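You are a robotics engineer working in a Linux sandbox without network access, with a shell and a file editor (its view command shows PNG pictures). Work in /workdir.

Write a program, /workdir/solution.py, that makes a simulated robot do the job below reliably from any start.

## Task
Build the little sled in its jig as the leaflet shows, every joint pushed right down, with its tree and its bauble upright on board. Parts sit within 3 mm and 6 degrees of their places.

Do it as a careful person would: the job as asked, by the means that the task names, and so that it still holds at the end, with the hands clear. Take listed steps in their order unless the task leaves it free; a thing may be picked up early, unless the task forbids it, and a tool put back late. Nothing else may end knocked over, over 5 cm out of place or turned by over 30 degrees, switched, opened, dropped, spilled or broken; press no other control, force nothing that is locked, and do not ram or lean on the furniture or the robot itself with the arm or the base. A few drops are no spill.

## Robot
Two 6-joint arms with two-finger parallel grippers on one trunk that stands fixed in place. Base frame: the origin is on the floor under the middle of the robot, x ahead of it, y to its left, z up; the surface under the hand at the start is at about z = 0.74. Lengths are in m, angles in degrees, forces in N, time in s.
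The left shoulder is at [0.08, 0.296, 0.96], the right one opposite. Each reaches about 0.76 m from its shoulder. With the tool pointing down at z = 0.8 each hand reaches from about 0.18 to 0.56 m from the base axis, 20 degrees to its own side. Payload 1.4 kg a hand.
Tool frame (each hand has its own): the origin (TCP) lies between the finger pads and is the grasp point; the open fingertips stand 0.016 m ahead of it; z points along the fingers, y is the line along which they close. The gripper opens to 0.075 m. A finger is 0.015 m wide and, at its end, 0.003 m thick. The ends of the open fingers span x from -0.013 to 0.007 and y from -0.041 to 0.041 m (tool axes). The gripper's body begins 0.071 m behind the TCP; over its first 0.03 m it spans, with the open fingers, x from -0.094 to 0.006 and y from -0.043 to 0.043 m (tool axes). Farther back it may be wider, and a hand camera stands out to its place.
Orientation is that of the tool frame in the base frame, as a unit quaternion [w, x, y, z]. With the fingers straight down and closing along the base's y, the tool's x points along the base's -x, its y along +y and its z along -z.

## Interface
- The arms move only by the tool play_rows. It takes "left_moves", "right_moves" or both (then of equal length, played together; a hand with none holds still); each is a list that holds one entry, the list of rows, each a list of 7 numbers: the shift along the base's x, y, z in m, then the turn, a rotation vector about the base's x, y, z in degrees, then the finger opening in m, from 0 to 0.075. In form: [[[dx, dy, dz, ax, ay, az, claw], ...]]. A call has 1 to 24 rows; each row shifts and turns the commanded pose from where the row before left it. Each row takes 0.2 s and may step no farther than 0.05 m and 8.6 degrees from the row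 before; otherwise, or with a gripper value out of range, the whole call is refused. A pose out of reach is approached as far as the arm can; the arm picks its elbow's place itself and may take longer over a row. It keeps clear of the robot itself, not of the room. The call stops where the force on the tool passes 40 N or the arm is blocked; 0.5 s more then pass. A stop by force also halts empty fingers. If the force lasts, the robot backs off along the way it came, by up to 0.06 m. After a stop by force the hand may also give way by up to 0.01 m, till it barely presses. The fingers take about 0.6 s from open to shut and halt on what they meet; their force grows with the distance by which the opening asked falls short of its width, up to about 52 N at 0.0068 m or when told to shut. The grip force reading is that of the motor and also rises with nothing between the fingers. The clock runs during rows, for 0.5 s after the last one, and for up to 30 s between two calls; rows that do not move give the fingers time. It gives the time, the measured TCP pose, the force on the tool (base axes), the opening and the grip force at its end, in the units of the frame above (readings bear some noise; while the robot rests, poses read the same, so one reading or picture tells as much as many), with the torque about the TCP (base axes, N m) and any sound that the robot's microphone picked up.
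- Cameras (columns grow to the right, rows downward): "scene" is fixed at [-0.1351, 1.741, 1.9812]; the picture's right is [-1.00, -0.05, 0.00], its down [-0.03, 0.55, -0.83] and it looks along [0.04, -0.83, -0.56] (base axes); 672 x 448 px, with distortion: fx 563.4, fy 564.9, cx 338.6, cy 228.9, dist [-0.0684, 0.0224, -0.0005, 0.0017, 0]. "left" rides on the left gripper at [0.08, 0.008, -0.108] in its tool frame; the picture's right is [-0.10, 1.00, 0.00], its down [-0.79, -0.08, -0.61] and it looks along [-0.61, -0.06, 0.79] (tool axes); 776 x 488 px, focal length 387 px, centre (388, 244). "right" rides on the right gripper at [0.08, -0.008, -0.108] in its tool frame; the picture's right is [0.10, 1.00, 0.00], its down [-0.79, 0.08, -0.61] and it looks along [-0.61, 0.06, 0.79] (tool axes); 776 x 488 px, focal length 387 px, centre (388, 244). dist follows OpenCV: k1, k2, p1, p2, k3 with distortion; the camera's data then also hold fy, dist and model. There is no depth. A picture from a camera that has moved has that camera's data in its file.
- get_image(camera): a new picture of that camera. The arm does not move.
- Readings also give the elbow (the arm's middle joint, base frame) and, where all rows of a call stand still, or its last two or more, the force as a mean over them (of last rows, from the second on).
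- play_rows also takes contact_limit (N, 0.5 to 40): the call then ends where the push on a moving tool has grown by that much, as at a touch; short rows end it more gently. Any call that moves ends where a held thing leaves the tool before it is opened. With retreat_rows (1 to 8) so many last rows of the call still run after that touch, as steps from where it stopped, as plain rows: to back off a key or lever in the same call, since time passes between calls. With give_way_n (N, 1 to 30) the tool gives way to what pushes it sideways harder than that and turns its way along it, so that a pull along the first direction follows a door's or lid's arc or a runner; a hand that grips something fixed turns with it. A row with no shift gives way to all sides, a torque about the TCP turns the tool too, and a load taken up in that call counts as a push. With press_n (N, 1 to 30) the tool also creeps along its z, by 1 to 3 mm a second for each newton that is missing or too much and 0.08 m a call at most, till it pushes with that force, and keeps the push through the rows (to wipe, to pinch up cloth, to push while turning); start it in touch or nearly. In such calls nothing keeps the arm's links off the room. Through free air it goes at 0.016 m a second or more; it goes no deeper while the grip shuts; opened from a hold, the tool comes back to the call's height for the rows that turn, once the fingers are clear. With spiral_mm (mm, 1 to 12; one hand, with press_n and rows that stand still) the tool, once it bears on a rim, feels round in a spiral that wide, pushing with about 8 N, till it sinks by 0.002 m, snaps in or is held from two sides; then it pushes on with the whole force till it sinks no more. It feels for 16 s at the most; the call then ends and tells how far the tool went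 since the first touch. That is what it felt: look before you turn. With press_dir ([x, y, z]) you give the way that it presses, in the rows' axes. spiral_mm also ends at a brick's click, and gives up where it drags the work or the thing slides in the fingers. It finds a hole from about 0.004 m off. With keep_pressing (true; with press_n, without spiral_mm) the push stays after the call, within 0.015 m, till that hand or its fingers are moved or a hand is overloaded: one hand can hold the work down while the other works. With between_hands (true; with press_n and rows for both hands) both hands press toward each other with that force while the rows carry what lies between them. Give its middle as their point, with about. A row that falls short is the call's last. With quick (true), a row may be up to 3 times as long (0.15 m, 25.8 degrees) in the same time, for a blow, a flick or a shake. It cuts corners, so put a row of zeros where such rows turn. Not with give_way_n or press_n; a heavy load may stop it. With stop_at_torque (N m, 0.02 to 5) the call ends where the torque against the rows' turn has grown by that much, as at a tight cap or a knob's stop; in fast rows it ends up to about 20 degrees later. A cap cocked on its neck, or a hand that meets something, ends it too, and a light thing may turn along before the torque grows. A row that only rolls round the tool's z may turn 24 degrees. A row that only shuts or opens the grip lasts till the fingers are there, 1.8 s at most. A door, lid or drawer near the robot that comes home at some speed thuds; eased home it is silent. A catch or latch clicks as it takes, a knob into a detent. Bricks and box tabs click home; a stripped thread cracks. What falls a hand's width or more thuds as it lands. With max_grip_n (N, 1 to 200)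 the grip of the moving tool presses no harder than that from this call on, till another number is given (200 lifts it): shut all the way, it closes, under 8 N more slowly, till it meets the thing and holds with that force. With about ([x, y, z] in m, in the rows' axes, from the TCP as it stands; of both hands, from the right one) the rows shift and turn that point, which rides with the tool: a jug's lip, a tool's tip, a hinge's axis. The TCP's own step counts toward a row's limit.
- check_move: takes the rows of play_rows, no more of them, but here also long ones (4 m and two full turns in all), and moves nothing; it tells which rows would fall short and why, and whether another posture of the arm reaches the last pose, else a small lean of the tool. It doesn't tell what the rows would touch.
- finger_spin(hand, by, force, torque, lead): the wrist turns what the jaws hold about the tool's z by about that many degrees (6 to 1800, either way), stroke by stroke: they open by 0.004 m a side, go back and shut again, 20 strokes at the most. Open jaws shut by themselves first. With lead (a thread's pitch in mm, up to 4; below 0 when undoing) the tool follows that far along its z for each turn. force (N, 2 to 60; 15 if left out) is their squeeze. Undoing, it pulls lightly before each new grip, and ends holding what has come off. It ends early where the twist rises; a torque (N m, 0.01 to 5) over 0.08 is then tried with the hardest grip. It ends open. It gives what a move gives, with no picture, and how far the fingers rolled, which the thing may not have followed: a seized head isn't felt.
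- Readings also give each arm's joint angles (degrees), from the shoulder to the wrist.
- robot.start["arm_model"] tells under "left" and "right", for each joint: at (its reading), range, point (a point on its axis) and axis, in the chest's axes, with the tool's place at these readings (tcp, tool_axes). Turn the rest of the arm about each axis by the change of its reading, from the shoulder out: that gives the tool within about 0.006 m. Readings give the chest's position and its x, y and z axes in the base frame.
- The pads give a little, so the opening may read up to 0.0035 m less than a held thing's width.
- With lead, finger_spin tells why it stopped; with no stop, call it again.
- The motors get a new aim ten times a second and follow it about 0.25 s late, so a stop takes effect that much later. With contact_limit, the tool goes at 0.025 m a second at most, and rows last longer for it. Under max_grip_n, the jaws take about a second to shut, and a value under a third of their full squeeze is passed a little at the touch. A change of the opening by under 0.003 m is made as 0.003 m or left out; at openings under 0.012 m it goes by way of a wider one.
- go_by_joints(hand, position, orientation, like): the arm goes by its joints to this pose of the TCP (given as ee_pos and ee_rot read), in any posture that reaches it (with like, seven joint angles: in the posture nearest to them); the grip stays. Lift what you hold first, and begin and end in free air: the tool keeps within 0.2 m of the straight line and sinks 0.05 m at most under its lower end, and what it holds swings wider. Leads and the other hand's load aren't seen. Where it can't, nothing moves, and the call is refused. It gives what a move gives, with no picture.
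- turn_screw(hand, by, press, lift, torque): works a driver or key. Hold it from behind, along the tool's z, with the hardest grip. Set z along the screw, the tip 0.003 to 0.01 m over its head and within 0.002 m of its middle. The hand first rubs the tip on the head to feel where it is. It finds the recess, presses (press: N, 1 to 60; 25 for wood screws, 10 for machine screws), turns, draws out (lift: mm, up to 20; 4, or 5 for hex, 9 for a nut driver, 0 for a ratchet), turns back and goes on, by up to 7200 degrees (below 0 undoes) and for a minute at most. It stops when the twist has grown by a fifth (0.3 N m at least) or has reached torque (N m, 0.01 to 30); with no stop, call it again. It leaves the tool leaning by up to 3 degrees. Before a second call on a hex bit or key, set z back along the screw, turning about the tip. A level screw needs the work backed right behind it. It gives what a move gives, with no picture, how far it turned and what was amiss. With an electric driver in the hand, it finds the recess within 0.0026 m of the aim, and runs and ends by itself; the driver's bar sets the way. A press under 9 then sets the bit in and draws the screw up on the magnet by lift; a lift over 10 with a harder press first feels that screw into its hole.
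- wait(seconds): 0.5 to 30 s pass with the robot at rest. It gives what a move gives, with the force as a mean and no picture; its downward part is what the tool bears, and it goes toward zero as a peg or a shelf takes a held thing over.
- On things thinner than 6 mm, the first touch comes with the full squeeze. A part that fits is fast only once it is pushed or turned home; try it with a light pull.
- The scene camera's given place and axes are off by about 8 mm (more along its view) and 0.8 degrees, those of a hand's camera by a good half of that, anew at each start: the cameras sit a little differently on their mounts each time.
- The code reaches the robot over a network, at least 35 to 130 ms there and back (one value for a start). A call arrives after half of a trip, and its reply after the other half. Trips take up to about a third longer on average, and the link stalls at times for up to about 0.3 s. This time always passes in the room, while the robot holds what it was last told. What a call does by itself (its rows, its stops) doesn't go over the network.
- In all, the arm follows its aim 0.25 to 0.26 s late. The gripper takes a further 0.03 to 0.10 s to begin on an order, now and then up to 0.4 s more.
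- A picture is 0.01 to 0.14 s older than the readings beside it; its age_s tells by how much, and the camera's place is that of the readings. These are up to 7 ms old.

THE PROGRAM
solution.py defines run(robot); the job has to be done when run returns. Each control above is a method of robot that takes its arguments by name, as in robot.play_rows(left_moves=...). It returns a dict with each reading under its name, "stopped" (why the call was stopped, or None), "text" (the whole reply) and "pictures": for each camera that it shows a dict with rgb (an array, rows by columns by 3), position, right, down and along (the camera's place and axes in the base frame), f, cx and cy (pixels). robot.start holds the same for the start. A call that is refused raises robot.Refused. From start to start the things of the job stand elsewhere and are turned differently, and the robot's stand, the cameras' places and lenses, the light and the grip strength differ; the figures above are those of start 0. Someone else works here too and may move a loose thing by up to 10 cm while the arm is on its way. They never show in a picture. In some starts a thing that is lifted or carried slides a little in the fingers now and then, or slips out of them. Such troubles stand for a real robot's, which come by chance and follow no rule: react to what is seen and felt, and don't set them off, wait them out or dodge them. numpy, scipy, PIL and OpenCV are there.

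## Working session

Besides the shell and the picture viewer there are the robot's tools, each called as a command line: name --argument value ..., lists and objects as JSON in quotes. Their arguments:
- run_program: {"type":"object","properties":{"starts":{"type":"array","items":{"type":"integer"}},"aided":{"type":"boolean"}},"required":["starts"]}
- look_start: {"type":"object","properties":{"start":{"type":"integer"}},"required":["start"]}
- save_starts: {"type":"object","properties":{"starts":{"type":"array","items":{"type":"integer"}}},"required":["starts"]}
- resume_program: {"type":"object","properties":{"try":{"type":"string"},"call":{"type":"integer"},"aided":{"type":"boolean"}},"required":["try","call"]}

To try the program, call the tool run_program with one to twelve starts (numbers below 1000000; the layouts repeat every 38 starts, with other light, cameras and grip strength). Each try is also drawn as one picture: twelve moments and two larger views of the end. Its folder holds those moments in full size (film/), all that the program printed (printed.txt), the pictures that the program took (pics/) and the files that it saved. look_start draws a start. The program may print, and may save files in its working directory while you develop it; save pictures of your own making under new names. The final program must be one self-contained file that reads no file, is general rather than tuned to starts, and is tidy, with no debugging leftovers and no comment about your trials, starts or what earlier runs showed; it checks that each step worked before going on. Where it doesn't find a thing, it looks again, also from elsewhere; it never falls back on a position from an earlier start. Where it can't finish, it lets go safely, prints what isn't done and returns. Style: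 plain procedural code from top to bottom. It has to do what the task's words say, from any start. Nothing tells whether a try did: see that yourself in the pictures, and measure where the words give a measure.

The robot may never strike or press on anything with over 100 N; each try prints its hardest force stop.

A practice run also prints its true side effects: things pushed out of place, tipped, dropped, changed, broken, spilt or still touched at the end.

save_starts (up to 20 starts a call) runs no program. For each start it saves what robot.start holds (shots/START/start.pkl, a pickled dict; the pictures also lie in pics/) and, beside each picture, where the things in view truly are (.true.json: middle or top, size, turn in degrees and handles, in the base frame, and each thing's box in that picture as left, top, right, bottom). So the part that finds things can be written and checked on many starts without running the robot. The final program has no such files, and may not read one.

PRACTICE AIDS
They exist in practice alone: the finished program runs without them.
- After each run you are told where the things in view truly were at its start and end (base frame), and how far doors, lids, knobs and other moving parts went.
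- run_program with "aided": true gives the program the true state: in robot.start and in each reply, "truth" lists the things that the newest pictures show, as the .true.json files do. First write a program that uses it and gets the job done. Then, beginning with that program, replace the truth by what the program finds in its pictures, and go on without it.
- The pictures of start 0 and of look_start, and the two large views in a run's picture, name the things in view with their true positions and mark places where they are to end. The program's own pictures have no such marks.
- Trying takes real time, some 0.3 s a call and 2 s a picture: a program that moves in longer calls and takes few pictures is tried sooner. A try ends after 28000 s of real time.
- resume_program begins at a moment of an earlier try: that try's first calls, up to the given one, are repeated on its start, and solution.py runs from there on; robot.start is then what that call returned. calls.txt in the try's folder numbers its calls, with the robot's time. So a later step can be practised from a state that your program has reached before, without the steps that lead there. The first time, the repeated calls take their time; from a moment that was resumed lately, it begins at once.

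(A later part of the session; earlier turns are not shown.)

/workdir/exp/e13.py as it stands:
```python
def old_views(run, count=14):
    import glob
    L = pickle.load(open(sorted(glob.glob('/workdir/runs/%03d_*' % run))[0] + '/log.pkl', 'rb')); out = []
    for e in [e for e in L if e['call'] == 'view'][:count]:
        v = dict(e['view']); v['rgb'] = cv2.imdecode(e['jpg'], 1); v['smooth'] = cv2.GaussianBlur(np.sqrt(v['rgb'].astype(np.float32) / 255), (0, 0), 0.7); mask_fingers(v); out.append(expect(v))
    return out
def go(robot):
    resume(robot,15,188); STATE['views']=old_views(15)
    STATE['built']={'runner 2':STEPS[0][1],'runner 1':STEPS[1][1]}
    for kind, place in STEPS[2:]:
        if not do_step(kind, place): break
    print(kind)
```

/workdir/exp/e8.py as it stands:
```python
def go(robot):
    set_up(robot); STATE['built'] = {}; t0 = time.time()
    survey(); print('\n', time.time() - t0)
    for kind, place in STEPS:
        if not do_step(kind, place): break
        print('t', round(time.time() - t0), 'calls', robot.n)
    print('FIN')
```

```bash
cd /workdir && wc -l src/*.py dev/*.py exp/e8.py exp/e13.py && ls runs | tail -12
```

```text
   315 src/p1_shapes.py
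   251 src/p2_vision.py
   199 src/p3_arms.py
   153 src/p4_routes.py
   135 src/p5_grasps.py
   277 src/p6_find.py
   129 src/p7_survey.py
   264 src/p8_hands.py
    84 src/p9_job.py
   102 dev/aid.py
    42 dev/ba.py
    29 dev/cache.py
   101 dev/core0.py
    26 dev/fr.py
    10 dev/fr2.py
    10 dev/fr3.py
    32 dev/kin.py
    14 dev/lay.py
    41 dev/lib0.py
    13 dev/load.py
     6 dev/m.py
     4 dev/plan1.py
    42 dev/shapes0.py
    25 dev/t1.py
    24 dev/t10.py
    20 dev/t11.py
    11 dev/t12.py
    14 dev/t13.py
    23 dev/t2.py
    14 dev/t20.py
    17 dev/t21.py
     8 dev/t22.py
    10 dev/t23.py
     7 dev/t24.py
    17 dev/t3.py
     8 dev/t30.py
     6 dev/t31.py
    19 dev/t4.py
    26 dev/t5.py
    11 dev/t6.py
    14 dev/t7.py
    41 dev/t8.py
    18 dev/t9.py
    25 dev/util.py
     7 exp/e8.py
    12 exp/e13.py
  2656 total
022_start3
023_start3
024_start3
025_start3
026_start3
027_start3
028_start3
029_start3
030_start3
031_start11
031_start2
031_start3
```

```bash
cd /workdir && cat src/p8_hands.py src/p9_job.py
```

```text
# ---------------------------------------------------------------- watching the work

STILL, LOOSE, IN_HAND = spread(0.7, 0.4, 0.3, 0.2), spread(5, 4, 1, 1.5), np.array([2 * MM, 0.4 * MM, 2 * MM, 1, 3, 1])
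ON_SLED = spread(1.2, 0.8)


def observe(hands, point, doubts={}, stages=NEAR, strained=None):
    """Takes new pictures and fits the things around a point; those in doubts may be off by so much.
    A strained arm bends unseen by its motors, so its pose is taken from the pictures and nothing is learnt."""
    views = [look(hand) for hand in hands]
    for view in views:
        view["prior"] = view["prior"] + np.diag(spread(1.5, 0.4) ** 2) * (view["hand"] == strained)
    names = [name for name, thing in THINGS.items() if name != "leaflet" and
             (name in doubts or distance_to(thing["shape"], place_of(name), point[None], 0.2)[0] < 0.13)]
    for name in names:
        THINGS[name]["sd"] = doubts.get(name, FIXED if name == "jig" else ON_SLED if name in STATE["built"] else STILL)
    result = fit(views, names, stages)
    count = sum(n for name, (_, n) in result.items() if not THINGS[name]["hand"])
    if sum(share * n for name, (share, n) in result.items() if not THINGS[name]["hand"]) > 0.55 * count > 15:
        for view in views:
            if view["hand"] == strained:
                ARMS[strained]["T"] = view["T"]
            else:
                learn(view)
    if "bauble" in doubts:
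        thing, T = THINGS["bauble"], capped(place_of("bauble"), views, 30)
        thing.update({"in_hand": inv(ARMS[thing["hand"]]["T"]) @ T} if thing["hand"] else {"T": T})
    STATE["latest"] = views
    return result


def watch(hand, point, poses):
    """Puts the other hand where it sees a point from the side, out of the way of this hand's poses."""
    other = other_than(hand)
    busy = np.concatenate([arm_balls(hand, posture_for(hand, T)) for T in poses])
    seen = apply(inv(ARMS[other]["T"] @ ARMS[other]["camera"]), point)
    if 0.2 < seen[2] < 0.42 and abs(seen[0]) < 0.45 * seen[2] and -0.5 < seen[1] / seen[2] < -0.12 \
            and ball_gap(arm_balls(other), busy) > ARM_GAP:
        return HANDS
    bearing = heading(STATE["base"][:, 0]) + (70 if other == "right" else -70)
    for T in islice(viewpoints(other, point, bearing, 33, busy), 3):
        if travel(other, T, False):
            return HANDS
    if ball_gap(arm_balls(other), busy) < ARM_GAP:
        travel(other, parking_pose(other), False)
    return (hand,)


# ---------------------------------------------------------------- taking and setting down

SQUEEZE = {"tree": 15, "bauble": 12}


def lifted(hand, T, way, height):
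    """T moved along a way by so much, or by as much as the arm can reach."""
    poses = np.array([shifted(T, way * h) for h in np.linspace(height, 0, 12)])
    return poses[np.argmax(rough_joints(hand, poses)[1] > 2)]


def holding(hand):
    arm = ARMS[hand]
    return arm["width"] > 0.5 * arm["pinch"] and arm["squeeze"] > 2


def take_hold(hand, name):
    """Enters that the fingers have shut on a thing, which centres it between them."""
    arm, thing, pinch = ARMS[hand], THINGS[name], ARMS[hand]["grasp"]
    miss = twist_of(inv(arm["T"]) @ thing["T"] @ pinch)
    thing.update(hand=hand, in_hand=twist(miss * (1, 0, 1, 0, 1, 0)) @ inv(pinch))
    arm["holds"] = name


def let_go(hand):
    """Takes the load off the arm, opens the fingers and draws them out."""
    arm = ARMS[hand]
    play(hand, [arm["read"]], stride=0.01)
    if arm["holds"]:
        THINGS[arm["holds"]].update(T=place_of(arm["holds"]), hand=None)
    arm["holds"] = None
    play(hand, [], claw=arm["width"] + CLAW_ROOM, rest=4, max_grip_n=200)
    start, way = arm["T"], way_out(arm["T"])
    settle(hand, lifted(hand, start, way, 0.006), tries=1)
    glide(hand, lifted(hand, start, way, HOVER), stride=0.012)


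def pick(name, move):
    """Takes a thing with the planned grasp and lifts it. Returns what went wrong, if anything did."""
    hand, thing = move["hand"], THINGS[name]
    arm, thing["T"] = ARMS[hand], move["from"]
    arm.update(grasp=move["grasp"], pinch=move["width"])
    grip = lambda out: lifted(hand, thing["T"] @ move["grasp"], way_out(thing["T"] @ move["grasp"]), out)
    play(hand, [], claw=move["width"] + CLAW_ROOM, rest=1)
    if not travel(hand, grip(HOVER)):
        return "no way"
    for i, out in enumerate((0.02, 0, 0, 0)):
        share, count = observe([hand], thing["T"][:3, 3], {name: LOOSE if out else spread(1.5, 1.5, 0.7, 0.7)},
                               WIDE if out else NEAR)[name]
        note("pick", name, "%.2f/%d" % (share, count), mm(gap(move["from"], thing["T"])), mm(gap(grip(0), arm["T"])))
        if out and (share < GOOD.get(thing["kind"], 0.65) - 0.1 or not alike(thing["kind"], thing["T"], move["from"], 0.012)):
            return "moved"
        if norm(gap(arm["T"], grip(0))[:3]) < MM:
            break
        steps = (0.02, 0.01, 0) if i == 1 else (out,)
        if any(settle(hand, grip(step), MM if step else 0.6 * MM) for step in steps):
            break
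    if norm(gap(arm["T"], grip(0))[:3]) > 3 * MM:
        let_go(hand)
        return "blocked"
    play(hand, [], claw=0, rest=7, max_grip_n=SQUEEZE.get(thing["kind"], 200))
    note("width", arm["width"], arm["squeeze"])
    if not -6 * MM < arm["width"] - move["width"] < 3 * MM:
        let_go(hand)
        return "missed"
    take_hold(hand, name)
    start = arm["T"]
    settle(hand, shifted(start, UP * 0.008), tries=1)
    glide(hand, lifted(hand, start, UP, HOVER), stride=0.012)
    return None if holding(hand) else "dropped"


def touch_down(hand, grip):
    """Lowers the grip toward its goal in small steps till something holds it up."""
    arm = ARMS[hand]
    for _ in range(20):
        target = max(arm["T"][2, 3] - grip[2, 3] - 3 * MM, -1.5 * MM)
        stopped = settle(hand, shifted(grip, UP * target), 0.7 * MM, 2)
        if stopped or arm["T"][2, 3] - grip[2, 3] - target > 1.3 * MM or target < -MM:
            break
    note("down", mm(gap(grip, arm["T"])))


def bear(hand, grip, point, load, rock=np.zeros(3), stir=0.0):
    """Bears on a point with a load (N) while the grip, above its goal, rocks once about that point
    (a rotation vector) and the load's level part goes round a circle."""
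    offset, aims = UP * (ARMS[hand]["T"][2, 3] - grip[2, 3]), []
    for x, y in (arc(0, 0, 1, 45, 360, 8) if stir else []) + [(0, 0)]:
        T = pose(point + offset, turn(*(rock * y + UP * 0.7 * norm(rock) * x))) @ pose(-point) @ grip
        aims.append(loaded_aim(hand, T, load + stir * np.array([y, x, 0]), point + offset))
    return play(hand, aims, rest=1, stride=0.03 if stir else 0.012)


def steered(hand, grip, load, force):
    """The next load: so much downward, and sideways what brings the grip back over its goal."""
    side = load[:2] + 0.12 * (grip[:2, 3] - ARMS[hand]["T"][:2, 3]) / MM
    return np.r_[side.clip(-0.8 - 0.15 * force, 0.8 + 0.15 * force), -force]


def ease_off(hand, grip, point, load):
    offset = UP * (ARMS[hand]["T"][2, 3] - grip[2, 3])
    play(hand, [loaded_aim(hand, shifted(grip, offset), load * share, point + offset) for share in (0.5, 0.05)], stride=0.012)


# How a part goes in: the height (mm) at which it may first touch and that under which it has found its way,
# the force with which it may feel for that and the most that takes it home, and how it is rocked.
FITS = {"runner": (8, 5.5, 4, 7, 0.6 * Y), "bearer": (20, 18, 4, 24, 1.2 * X), "backrest": (20, 18, 4, 24, 1.2 * X),
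        "wide slat": (10, 8.3, 4, 20, 1.0 * Y), "narrow slat": (10, 8.3, 4, 20, 1.0 * Y), "tow bar": (15, 11, 3, 8, 1.2 * X),
        "tree": (11, 8.5, 3, 8, 1.5 * Y), "bauble": (6, 4, 1.5, 1.5, 0 * Y)}
FLEX = 0.1


def insert(hand, hands, name, goal, square):
    """Sets the held part into its joints at the goal and rocks it home, drawing the work square on the way.
    Returns the height (mm) at which it stopped."""
    arm, thing = ARMS[hand], THINGS[name]
    _, found, feel, drive, rock = FITS[thing["kind"]]
    side, force, needed, stalls, height, miss = np.zeros(2), 1.5, 0, 0, np.inf, None
    doubts = {name: IN_HAND / 3, **{n: spread(1, 1.5, 0.5) for n in STATE["built"]}}
    touch_down(hand, goal @ inv(thing["in_hand"]))
    for _ in range(40):
        place = square if height < DRAW_IN[thing["kind"]] else goal
        grip, point, load = place @ inv(thing["in_hand"]), apply(place, JOINT_LEVEL[thing["kind"]]), np.r_[side, -force]
        stopped = bear(hand, grip, point, load, rock * (0.3 if height < 1 else ROCKING), 0.25 + 0.15 * stalls * (found < height < np.inf))
        observe(hands, point, doubts, strained=hand)
        joint = (apply(place_of(name), JOINT_LEVEL[thing["kind"]]) - point) / MM
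        before, height, drift, miss = height, joint[2], joint[:2] - (joint[:2] if miss is None else miss), joint[:2]
        note("  F", load, joint, mm(gap(place, place_of(name)))[3:], *[mm(gap(drawn_place(n), THINGS[n]["T"]))[[0, 2, 3]] for n in STATE["built"]][-3:], stopped or "")
        side = (side - (0.06 + 0.03 * force) * (miss + drift)).clip(-1 - 0.25 * force, 1 + 0.25 * force)
        if before - height > 0.8:
            needed, stalls = force, 0
            continue
        limit = feel if height > found else drive if height > 0.8 else min(drive, needed + 4)
        stalls += 1
        if stopped or force >= limit and stalls > (5 if height > found else 2):
            break
        force = min(1.1 * force + 1, limit)
    ease_off(hand, grip, point, load)
    return height


ROCKING = 1
DRAW_IN = {"runner": 4, "bearer": 14, "backrest": 14, "wide slat": 6, "narrow slat": 6, "tow bar": 8, "tree": 6, "bauble": 2}
JOINT_LEVEL = {"runner": (0.03, 0, 0), "bearer": UP * 0.01, "backrest": UP * 0.01, "wide slat": UP * 0, "narrow slat": UP * 0,
               "tow bar": UP * 0, "tree": UP * 0, "bauble": UP * 0}


def put(name, move, goal_now):
    """Carries the held thing over its place, measures it there and sets it in. Returns what went wrong."""
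    hand, thing = move["hand"], THINGS[name]
    arm, entry = ARMS[hand], FITS[thing["kind"]][0] * MM if move["final"] else 2 * MM
    grip = lambda height: lifted(hand, goal_now() @ inv(thing["in_hand"]), UP, height)
    if not travel(hand, grip(entry + 0.02)):
        return "no way"
    point = apply(goal_now(), middle_of(thing["kind"]))
    hands = watch(hand, point, [grip(0), grip(HOVER)])
    for i in range(5):
        before = thing["in_hand"]
        share, count = observe(hands, point, {name: IN_HAND / (1 + i)}, NEAR if i else WIDE)[name]
        miss = gap(shifted(goal_now(), UP * (entry + 2.5 * MM)), place_of(name))
        note("over", name, "%.2f/%d" % (share, count), "slid", mm(gap(before, thing["in_hand"])), "miss", mm(miss))
        if not holding(hand):
            return "dropped"
        if i and norm(miss[:2]) < 0.6 * MM:
            break
        settle(hand, grip(entry + 2.5 * MM))
    keep(name + " over")
    if move["final"]:
        insert(hand, hands, name, goal_now(), at(0.8 * (thing["kind"] == "runner")) @ move["to"])
        observe(hands, point, {name: IN_HAND})
        note("in", mm(gap(move["to"], place_of(name))))
        keep(name + " in")
    else:
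        touch_down(hand, grip(0))
    let_go(hand)
    observe(hands, point, {name: spread(2, 2)})
    return None


def pressing_pose(point):
    """The hand and the pose with which shut fingertips best press on a point."""
    options = []
    for hand, yaw, lean in product(HANDS, range(-120, 121, 30), (5, 15, 25, 35, 45)):
        R = STATE["base"][:3, :3] @ turn(z=yaw) @ turn(y=-lean) @ DOWNWARD
        T = pose(point - R @ (0.005, 0, 0.016), R)
        margin = rough_joints(hand, np.array([T, shifted(T, UP * 0.025)]))[1].min()
        if margin > 3 and clearance(moved_balls(shifted(T, UP * 4 * MM), gripper_balls(0))) > MM:
            options.append((8 / margin + (lean / 25) ** 2 + abs(yaw) / 200, hand, T))
    return min(options, key=lambda option: option[0], default=(0, None, None))[1:]


def press(name, spot, force):
    """Presses on a spot of a built part with the fingertips."""
    point = lambda: apply(THINGS[name]["T"], spot)
    hand, T = pressing_pose(point())
    if not hand:
        return
    tip, load = T[:3, 3] - point(), np.zeros(3)
    grip = lambda: pose(point() + tip, T[:3, :3])
    play(hand, [], claw=0, rest=1, max_grip_n=20)
    hands = watch(hand, point(), [T, shifted(T, UP * HOVER)])
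    if not travel(hand, lifted(hand, T, UP, 0.025)):
        return
    for height in (8 * MM, 3 * MM):
        observe(hands, point())
        settle(hand, shifted(grip(), UP * height))
    settle(hand, shifted(grip(), -UP * MM), tries=2)
    for step in np.arange(2, force + 1, 2):
        load = steered(hand, grip(), load, step)
        stopped = bear(hand, grip(), point(), load)
        note("  P", load, mm(gap(grip(), ARMS[hand]["T"]))[:3], stopped or "")
        if stopped or norm(gap(grip(), ARMS[hand]["T"])[:2]) > 7 * MM:
            break
    ease_off(hand, grip(), point(), load)
    glide(hand, lifted(hand, grip(), UP, HOVER), stride=0.012)

# ---------------------------------------------------------------- the job

STEPS = [("runner", at(0, -GAUGE, 8)), ("runner", at(0, GAUGE, 8)), ("bearer", at(POST, 0, 38)), ("bearer", at(-POST, 0, 38)),
         ("wide slat", at(0, 0, 60)), ("narrow slat", at(0, -PEG, 60)), ("narrow slat", at(0, PEG, 60)),
         ("backrest", at(BACK_POST, 0, 38)), ("tow bar", at(FORK, 0, 64)), ("tree", at(TREE_HOLE, 0, 55)),
         ("bauble", at(BAUBLE_HOLE, 0, 86))]
CARRIED_BY = {"bearer": ("runner", Y * GAUGE), "backrest": ("runner", Y * GAUGE), "tow bar": ("runner", Y * GAUGE),
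              "wide slat": ("bearer", X * POST), "narrow slat": ("bearer", X * POST),
              "tree": ("wide slat", X * 10), "bauble": ("wide slat", X * 10)}


def nearest_twin(kind, T, other):
    poses = twins(kind, T)
    return poses[np.argmax(np.einsum("nij,ij->n", poses[:, :3, :3], other[:3, :3]))]


def drift_of(kind, place):
    """How the joints for a part stand off their drawn places, as a level move of the world."""
    if kind not in CARRIED_BY:
        return at(-2.5)
    carrier, half = CARRIED_BY[kind]
    joints, moved = place[:3, 3] + UP * 0.01 + np.array([half, -half]) * MM, []
    for joint in joints:
        name = min((n for n in STATE["built"] if THINGS[n]["kind"] == carrier), key=lambda n: norm(STATE["built"][n][:3, 3] - joint))
        drawn = nearest_twin(carrier, STATE["built"][name], THINGS[name]["T"])
        moved.append(apply(THINGS[name]["T"] @ inv(drawn), joint))
    R = turn(z=np.clip(heading(moved[0] - moved[1]) - heading(half), -0.7, 0.7))
    return pose((np.mean(moved, 0) - R @ joints.mean(0)) * (1, 1, 0) + X * MM * (kind in ("bearer", "backrest")), R)


def drawn_place(name):
    return nearest_twin(THINGS[name]["kind"], STATE["built"][name], THINGS[name]["T"])


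# The spots of a built part on which it is pressed down.
SPOTS = {"runner": [(-20, 0, 12), (71, 0, 12)], "bearer": [(0, -29, 22), (0, 29, 22)], "backrest": [(0, -22, 77.5), (0, 22, 77.5)],
         "wide slat": [(-40, 0, 6), (40, 0, 6)], "narrow slat": [(-38, 0, 6), (38, 0, 6)],
         "tow bar": [(0, -25, 6.6), (0, 25, 6.6)]}


def inspect():
    """Measures the sled. Returns the spots with how far they stand proud, the proudest first."""
    middle = np.array([0, 0, 0.05])
    result = observe(HANDS, middle, {name: spread(1.5, 2) for name in STATE["built"]}, WIDE[1:])
    proud = []
    for order, (name, place) in enumerate(STATE["built"].items()):
        for spot in np.reshape(SPOTS.get(THINGS[name]["kind"], []), (-1, 3)) * MM:
            spot = apply(inv(drawn_place(name)) @ place, spot)
            proud.append(((apply(THINGS[name]["T"], spot) - apply(drawn_place(name), spot))[2], name, spot))
    note("sled", *["%s%s(%s|%.1f)" % (n[0], n[-1], " ".join("%.1f" % x for x in mm(gap(drawn_place(n), THINGS[n]["T"]))), result[n][0]) for n in STATE["built"]])
    return sorted(proud, key=lambda entry: -entry[0])


def press_down():
    """Presses on the sled till every joint is right down. Returns the part that will not go down, if one won't."""
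    for force in (10, 12, 14, 16, 18, 20, None):
        height, name, spot = inspect()[0]
        if height < 1.1 * MM:
            return None
        if force:
            note("press", name, spot / MM, height / MM)
            press(name, spot, force)
    return name


def do_step(kind, place):
    name = min((n for n in names_of(kind) if n not in STATE["built"]), key=lambda n: norm(THINGS[n]["T"][:3, 3] - place[:3, 3]))
    for attempt in range(4):
        goals = [(place, 0)] + [(place @ pose(R=turn(y=a)), 2 - 0.7 * a) for a in (-4, -8, -12, -16) if kind == "backrest"]
        move = plan_move(name, goals, 0)
        note(name, "plan", move and (move["hand"], move["final"], "%.1f" % move["cost"], "%.0f" % (move["width"] / MM)), move and mm(twist_of(move["to"] @ move["grasp"] @ pose(R=DOWNWARD))))
        if not move:
            return False
        trouble = pick(name, move) or put(name, move, lambda: (drift_of(kind, place) if move["final"] else at()) @ move["to"])
        if trouble:
            note("TROUBLE", trouble)
            return False
        if move["final"]:
            STATE["built"][name] = place
            stuck = inspect()[0][0] > 2 * MM
            keep(name + " end")
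            return not stuck
    return False
```

```bash
cd /workdir && cat src/p3_arms.py src/p4_routes.py
```

```text
# ---------------------------------------------------------------- the arms
# Joints: turn, shoulder, elbow, wrist pitch, wrist side, roll. An arm's readings miss the true grip
# by a "bias" that a Kalman filter learns from the pictures: a shift of the shoulder, a twist of the
# tool, joint offsets, sag under gravity and a passing error in each joint.

SHOULDERS = {"left": np.array([0.06, 0.3, 0.96]), "right": np.array([0.06, -0.3, 0.96])}
LINKS = np.array([(0, 0, 0), (0.02, 0, 0), (0, 0, 0.264), (0.245, 0, 0.06), (0.074, 0, 0), (0, 0, 0)])
JOINT_AXES = np.eye(3)[[2, 1, 1, 1, 2, 0]]
JOINT_SIGNS = {"left": (-1, 1, 1, 1, 1, -1), "right": (1, 1, 1, 1, -1, 1)}
TOOL = pose((0.1663, 0, -0.044), turn(y=90))
LIMITS = np.array([(-140, 140), (-88, 118), (-62, 85), (-88, 88), (-88, 88), (-118, 118)])
STIFFNESS = np.array([80, 80, 80, 10, 10, 10])
FRICTION = np.array([0.08, 0.2, 0.1, 0.15, 0.15, 0.15])
DEAD_BAND = np.array([0.03, 0.03, 0.03, 0.06, 0.06, 0.15])
SHIFT, TWIST, OFFSET, SAG, PASSING = slice(0, 3), slice(3, 9), slice(9, 15), slice(15, 21), slice(21, 27)
BIAS_SD = np.r_[[0.008] * 3, [0.005] * 3, [2.0] * 3, 1.5, [1.0] * 5, [0.3] * 6, [0.15] * 3, [0.3] * 3]


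def joint_frames(hand, q):
    frames = [pose(SHOULDERS[hand])]
    for link, R in zip(LINKS, Rotation.from_rotvec(JOINT_AXES * q[:, None], degrees=True).as_matrix()):
        frames.append(frames[-1] @ pose(link, R))
    return np.array(frames[1:] + [frames[-1] @ TOOL])


def joints_for(hand, T):
    """Joint angles for tool poses in the base frame, and how many degrees the tightest joint has left."""
    W = T @ inv(TOOL)
    x, y, z = np.moveaxis(W[..., :3, 3] - SHOULDERS[hand], -1, 0)
    yaw = np.arctan2(y, x)
    c, s = np.cos(yaw)[..., None], np.sin(yaw)[..., None]
    ahead, aside = c * W[..., 0, :3] + s * W[..., 1, :3], c * W[..., 1, :3] - s * W[..., 0, :3]
    pitch = np.arctan2(-W[..., 2, 0], ahead[..., 0])
    out, up = np.hypot(x, y) - LINKS[1, 0] - LINKS[4, 0] * np.cos(pitch), z + LINKS[4, 0] * np.sin(pitch)
    upper, fore = norm(LINKS[2:4])
    bend = np.arccos(((out ** 2 + up ** 2 - upper ** 2 - fore ** 2) / (2 * upper * fore)).clip(-1, 1))
    shoulder = np.arctan2(out, up) - np.arctan2(fore * np.sin(bend), upper + fore * np.cos(bend))
    elbow = bend - np.arctan2(LINKS[3, 0], LINKS[3, 2])
    q = np.degrees(np.stack([yaw, shoulder, elbow, pitch - shoulder - elbow, np.arcsin(aside[..., 0].clip(-1, 1)),
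                             np.arctan2(-aside[..., 2], aside[..., 1])], -1))
    return q, np.minimum(q - LIMITS[:, 0], LIMITS[:, 1] - q).min(-1)


def joint_errors(hand, q, bias):
    frames = joint_frames(hand, q)
    masses = ((2, 1.0, frames[2, :3, 3]), (3, 0.8, frames[3, :3, 3]), (6, 0.8, apply(frames[5], (0.06, 0, 0))))
    load = [sum(mass * np.cross(p - frames[i, :3, 3], -9.8 * UP) @ frames[i, :3, :3] @ JOINT_AXES[i]
                for last, mass, p in masses if i < last) for i in range(6)]
    return bias[OFFSET] + bias[SAG] * load + bias[PASSING]


def true_pose(hand, q, bias):
    T = joint_frames(hand, q + joint_errors(hand, q, bias))[-1]
    return STATE["base"] @ shifted(T, bias[SHIFT]) @ twist(bias[TWIST])


def rough_joints(hand, T):
    """Joints and their margin for world poses of the grip, with the joint errors of the present posture."""
    arm = ARMS[hand]
    q, margin = joints_for(hand, pose(-arm["bias"][SHIFT]) @ inv(STATE["base"]) @ T @ inv(twist(arm["bias"][TWIST])))
    q = q - joint_errors(hand, arm["joints"], arm["bias"])
    return q, np.minimum(margin, np.minimum(q - LIMITS[:, 0], LIMITS[:, 1] - q).min(-1))


def posture_for(hand, T):
    """What the joints read when the grip is at the world pose T."""
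    arm, q = ARMS[hand], rough_joints(hand, T)[0]
    return q + joint_errors(hand, arm["joints"], arm["bias"]) - joint_errors(hand, q, arm["bias"])


def reading_for(hand, T):
    return joint_frames(hand, posture_for(hand, T))[-1]


def bias_rows(hand, q):
    bias = ARMS[hand]["bias"]
    back = inv(true_pose(hand, q, bias))
    return np.array([twist_of(back @ true_pose(hand, q, bias + step)) / step.max() for step in np.diag(BIAS_SD) / 20]).T


def learn(view):
    """Takes the fitted pose of a view's hand into its arm's bias."""
    hand, arm = view["hand"], ARMS[view["hand"]]
    J = bias_rows(hand, view["joints"])
    prior = J @ arm["covariance"] @ J.T
    gain = arm["covariance"] @ J.T @ inv(prior)
    for _ in range(2):
        arm["bias"] = arm["bias"] + gain @ twist_of(inv(true_pose(hand, view["joints"], arm["bias"])) @ view["T"])
    arm["covariance"] = arm["covariance"] - gain @ (prior - view["covariance"]) @ gain.T
    arm["T"] = true_pose(hand, arm["joints"], arm["bias"])


def forget(hand, q_before, q):
    """The passing errors fade as the arm moves."""
    arm, kept = ARMS[hand], np.ones(len(BIAS_SD))
    kept[PASSING] = np.exp(-(norm(q - q_before) + 0.3) / 20)
    arm["bias"] = arm["bias"] * kept
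    arm["covariance"] = arm["covariance"] * np.outer(kept, kept) + np.diag((1 - kept ** 2) * BIAS_SD ** 2)


def take_readings(reply):
    for hand, arm in ARMS.items():
        q = (np.delete(reply[hand + "_joint angles"], 2) - (0, 0, 90, 0, 90, 0)) * JOINT_SIGNS[hand]
        read = pose(reply[hand + "_ee_pos"], joint_frames(hand, q)[-1, :3, :3])
        q = joints_for(hand, read)[0]
        forget(hand, arm.get("joints", q), q)
        arm.update(read=read, joints=q, T=true_pose(hand, q, arm["bias"]), width=reply[hand + "_width"],
                   squeeze=reply[hand + "_finger_force"],
                   force=STATE["base"][:3, :3] @ reply[hand + "_contact_force"])


def set_up(robot):
    SHAPES.update(make_shapes())
    STATE.update(robot=robot, base=pose(-TABLE * UP))
    for hand in HANDS:
        ARMS[hand] = {"bias": np.zeros(len(BIAS_SD)), "covariance": np.diag(BIAS_SD ** 2), "claw": OPEN,
                      "holds": None, "adrift": False}
    take_readings(robot.start)
    for hand, arm in ARMS.items():
        picture = robot.start["pictures"][hand]
        axes = Rotation.from_matrix(np.array([picture[key] for key in ("right", "down", "along")]).T).as_matrix()
        arm.update(aim=arm["read"], camera=inv(arm["read"]) @ pose(picture["position"], axes))


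def expect(view):
    """Puts a view where its arm's readings and bias say that it was taken."""
    arm, J = ARMS[view["hand"]], bias_rows(view["hand"], view["joints"])
    view["T"] = true_pose(view["hand"], view["joints"], arm["bias"])
    view["prior"] = view["covariance"] = J @ arm["covariance"] @ J.T
    return view


def look(hand):
    return expect(make_view(hand, STATE["robot"].get_image(camera=hand)["pictures"][hand]))


# ---------------------------------------------------------------- moving

TABLE, OPEN = 0.74, 0.075


def play(hand, aims, claw=None, rest=0, stride=0.045, swing=8.0, **options):
    """Takes the commanded pose (base frame) through the aims. Returns why it fell short, if it did."""
    arm, rows = ARMS[hand], []
    arm["claw"] = arm["claw"] if claw is None else float(np.clip(claw, 0, OPEN))
    for aim in aims:
        step = gap(arm["aim"], aim)
        count = int(max(norm(step[:3]) / stride, norm(step[3:]) / swing)) + 1
        rows += [[*step / count, arm["claw"]]] * count
        arm["aim"] = aim
    rows = np.array(rows + [[0] * 6 + [arm["claw"]]] * rest).tolist()
    for first in range(0, len(rows), 24):
        reply = STATE["robot"].play_rows(**{hand + "_moves": [rows[first:first + 24]]}, **options)
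        take_readings(reply)
        if reply["stopped"] or "out of reach" in reply["text"]:
            arm["aim"], arm["adrift"] = arm["read"], not reply["stopped"]
            return reply["stopped"] or "out of reach"
    return None


def glide(hand, T, **options):
    return play(hand, [reading_for(hand, T)], **options)


def swing_through(hand, postures):
    """Moves the joints evenly from posture to posture, pausing at each."""
    start, aims = joints_for(hand, ARMS[hand]["aim"])[0], []
    for end in postures:
        steps = np.linspace(start, end, int(abs(end - start).max() / 5) + 2)
        aims += [joint_frames(hand, q)[-1] for q in (*steps[1:], end)]
        start = end
    return play(hand, aims)


def nudge(hand, T):
    """Moves the command by what the joints still lack of the posture for T, and a little more where they turn back."""
    arm = ARMS[hand]
    miss, lead = posture_for(hand, T) - arm["joints"], joints_for(hand, arm["aim"])[0] - arm["joints"]
    way = np.sign(miss) * (abs(miss) > DEAD_BAND)
    lead = np.where(way * lead < FRICTION * abs(way), (lead + way * FRICTION) / 2, lead)
    return play(hand, [joint_frames(hand, arm["joints"] + lead + miss * np.where(abs(miss) > 0.6, 1, 0.8))[-1]], rest=1, stride=0.015)


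def settle(hand, T, within=0.6 * MM, tries=6):
    """Glides to T and works off what the joints' friction leaves."""
    for _ in range(tries):
        stopped = nudge(hand, T)
        if stopped or norm(gap(ARMS[hand]["T"], T)[:3] * (1, 1, 0.6)) < within:
            return stopped
    return None


def loaded_aim(hand, T, force, point):
    """The command under which the arm, held at T, bears on a point with a force (both in the world frame)."""
    bias, q = ARMS[hand]["bias"], posture_for(hand, T)
    frames = STATE["base"] @ pose(bias[SHIFT]) @ joint_frames(hand, q + joint_errors(hand, q, bias))[:6]
    torque = (np.cross(point - frames[:, :3, 3], force) * np.einsum("ijk,ik->ij", frames[:, :3, :3], JOINT_AXES)).sum(1)
    return joint_frames(hand, q + np.degrees(torque / STIFFNESS))[-1]

# ---------------------------------------------------------------- keeping clear

TRUNK = np.array([(-0.3, -0.42, 0), (0.16, 0.42, 0.855)])
ARM_GAP, PATH_GAP = 0.03, 0.025


def moved_balls(T, balls):
    """Balls (centre, radius) carried by one pose or by a stack of poses."""
    centres = balls[:, :3] @ np.swapaxes(T[..., :3, :3], -1, -2) + T[..., None, :3, 3]
    return np.concatenate([centres, np.broadcast_to(balls[:, 3:], (*centres.shape[:-1], 1))], -1)


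def shape_balls(shape, T):
    balls = np.c_[shape["point"][::5], np.full(len(shape["point"][::5]), MM)]
    return moved_balls(T, np.r_[balls, [[0, 0, 0, shape["ball"]]]] if "ball" in shape else balls)


def hand_balls(hand):
    """The gripper with what it holds, in the grip's frame."""
    arm = ARMS[hand]
    balls, held = gripper_balls(max(arm["width"], arm["claw"])), THINGS.get(arm["holds"])
    return np.r_[balls, shape_balls(held["shape"], held["in_hand"])] if held else balls


def link_balls(hand, q):
    """The shoulder's foot and the upper arm (9 balls), then the forearm."""
    frames = joint_frames(hand, q)
    shoulder, elbow, wrist = frames[1:4, :3, 3]
    centres = np.r_[np.linspace(shoulder - (0.01, 0, 0.1), shoulder, 3), np.linspace(shoulder, elbow, 6),
                    np.linspace(apply(frames[2], (0, 0, 0.06)), wrist, 6)]
    return moved_balls(STATE["base"], np.c_[centres, np.full(15, 0.045)])


def arm_balls(hand, q=None):
    q = ARMS[hand]["joints"] if q is None else q
    return np.r_[link_balls(hand, q), moved_balls(true_pose(hand, q, ARMS[hand]["bias"]), hand_balls(hand))]


def ball_gap(first, second):
    return (cdist(first[:, :3], second[:, :3]) - first[:, 3:] - second[:, 3]).min()


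def clearance(balls, names=None):
    """Least distance of each set of balls from the table, the trunk and the things that stand about."""
    P = balls[..., :3].reshape(-1, 3)
    in_base = apply(inv(STATE["base"]), P)
    distance = np.minimum(P[:, 2], norm(np.maximum(TRUNK[0] - in_base, in_base - TRUNK[1]).clip(0)))
    for name in THINGS if names is None else names:
        if not THINGS[name]["hand"]:
            distance = np.minimum(distance, distance_to(THINGS[name]["shape"], THINGS[name]["T"], P, 0.075))
    return (distance.reshape(balls.shape[:-1]) - balls[..., 3]).min(-1)


def path_is_clear(hand, postures, others):
    """Whether an even swing through the postures keeps off the room, the arm itself and the given balls."""
    steps = np.concatenate([np.linspace(a, b, int(abs(b - a).max() / 2.5) + 2) for a, b in zip(postures, postures[1:])])
    carried, bias = hand_balls(hand), ARMS[hand]["bias"]
    links = np.array([link_balls(hand, q) for q in steps])
    hands = moved_balls(np.array([true_pose(hand, q, bias) for q in steps]), carried)
    room = clearance(np.concatenate([links[:, 9:], hands], 1))
    way = np.r_[0, np.cumsum(norm(np.diff(hands[:, 0, :3], axis=0)))]
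    need = np.minimum(room[0] + 0.15 * way, room[-1] + 0.15 * (way[-1] - way)).clip(0, PATH_GAP) - 2 * MM
    if (room < need).any():
        return False
    for limit, gaps in ((0.005, [ball_gap(a[:9], b[::3]) for a, b in zip(links, hands)]),
                        (ARM_GAP, [ball_gap(np.r_[a, b[::3]], others) for a, b in zip(links, hands)])):
        if min(gaps) < min(limit, gaps[0] - MM, max(gaps[-1] - MM, limit - 0.01)):
            return False
    return True


def raised(hand, T, lift):
    """The posture for T lifted by so much, or as far as the arm can; the wrist gives way for the rest."""
    q = posture_for(hand, shifted(T, UP * lift))
    return q.clip(LIMITS[:, 0] + 2, LIMITS[:, 1] - 2)


def route(hand, T, others):
    """Postures that take the hand to T without touching anything, or None."""
    arm, dice = ARMS[hand], np.random.default_rng(0)
    start, end = arm["joints"], posture_for(hand, T)
    ways = [[]]
    for height in (0.12, 0.17, 0.22, 0.28):
        ways.append([raised(hand, pose_, height - pose_[2, 3]) for pose_ in (arm["T"], T) if pose_[2, 3] < height])
    for _ in range(25):
        way = ways[dice.integers(2, 5)]
        via = (start + end) / 2 + dice.normal(0, 12, 6) + (0, -25, 10, 0, 0, 0)
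        ways.append(way[:1] + [via.clip(LIMITS[:, 0] + 5, LIMITS[:, 1] - 5)] + way[1:])
    for way in ways:
        if path_is_clear(hand, [start, *way, end], others):
            return [*way, end]
    return None


def parking_pose(hand):
    side = 1 if hand == "left" else -1
    return STATE["base"] @ pose((0.3, 0.42 * side, 1.0), turn(z=25 * side) @ turn(y=-10) @ DOWNWARD)


def find_feet(hand):
    """After a row that fell short the commanded pose is unknown: this names one again."""
    arm = ARMS[hand]
    x, y, z, w = Rotation.from_matrix(arm["read"][:3, :3]).as_quat()
    like = np.insert(arm["joints"] * JOINT_SIGNS[hand], 2, 0) + (0, 0, 0, 90, 0, 90, 0)
    try:
        arm["aim"] = arm["read"]
        take_readings(STATE["robot"].go_by_joints(hand=hand, position=arm["read"][:3, 3].tolist(),
                                                  orientation=[w, x, y, z], like=like.tolist()))
        arm["adrift"] = False
    except STATE["robot"].Refused:
        pass


def travel(hand, T, may_park=True):
    """Brings the hand to T through free air; the other hand makes room if need be."""
    other = other_than(hand)
    for _ in range(3):
        way = route(hand, T, arm_balls(other))
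        if way and not swing_through(hand, way):
            if ARMS[hand]["adrift"]:
                find_feet(hand)
            return True
        if may_park:
            may_park = False
            travel(other, parking_pose(other), False)
        elif not way:
            break
    return False


# ---------------------------------------------------------------- places to look from

DOWNWARD = np.diag([-1.0, 1, -1])


def viewpoint(hand, target, bearing, dip, distance):
    """The grip's pose from which its camera has the target in the free half of its picture."""
    sight = turn(z=bearing) @ turn(y=dip)[:, 0]
    R = turn(z=bearing) @ turn(y=dip - 71.4) @ DOWNWARD
    return pose(target - sight * distance - R @ ARMS[hand]["camera"][:3, 3], R)


def viewpoints(hand, target, bearing, dip, others):
    """Clear poses that show the target, nearest first to the wanted bearing and dip."""
    wishes = [(abs(turned) / 25 + abs(tilted) / 12 + abs(distance - 0.33) / 0.06, bearing + turned, dip + tilted, distance)
              for turned in range(-90, 91, 15) for tilted in (0, 10, 20, 30) for distance in (0.28, 0.33, 0.39, 0.46)]
    poses = np.array([viewpoint(hand, target, *wish[1:]) for wish in sorted(wishes)])
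    postures, margins = rough_joints(hand, poses)
    for T, q in zip(poses[margins > 4], postures[margins > 4]):
        balls = arm_balls(hand, q)
        if clearance(balls[9:]) > PATH_GAP and ball_gap(balls, others) > ARM_GAP + 0.01 and ball_gap(balls[:9], balls[15:]) > 0.01:
            yield T
```

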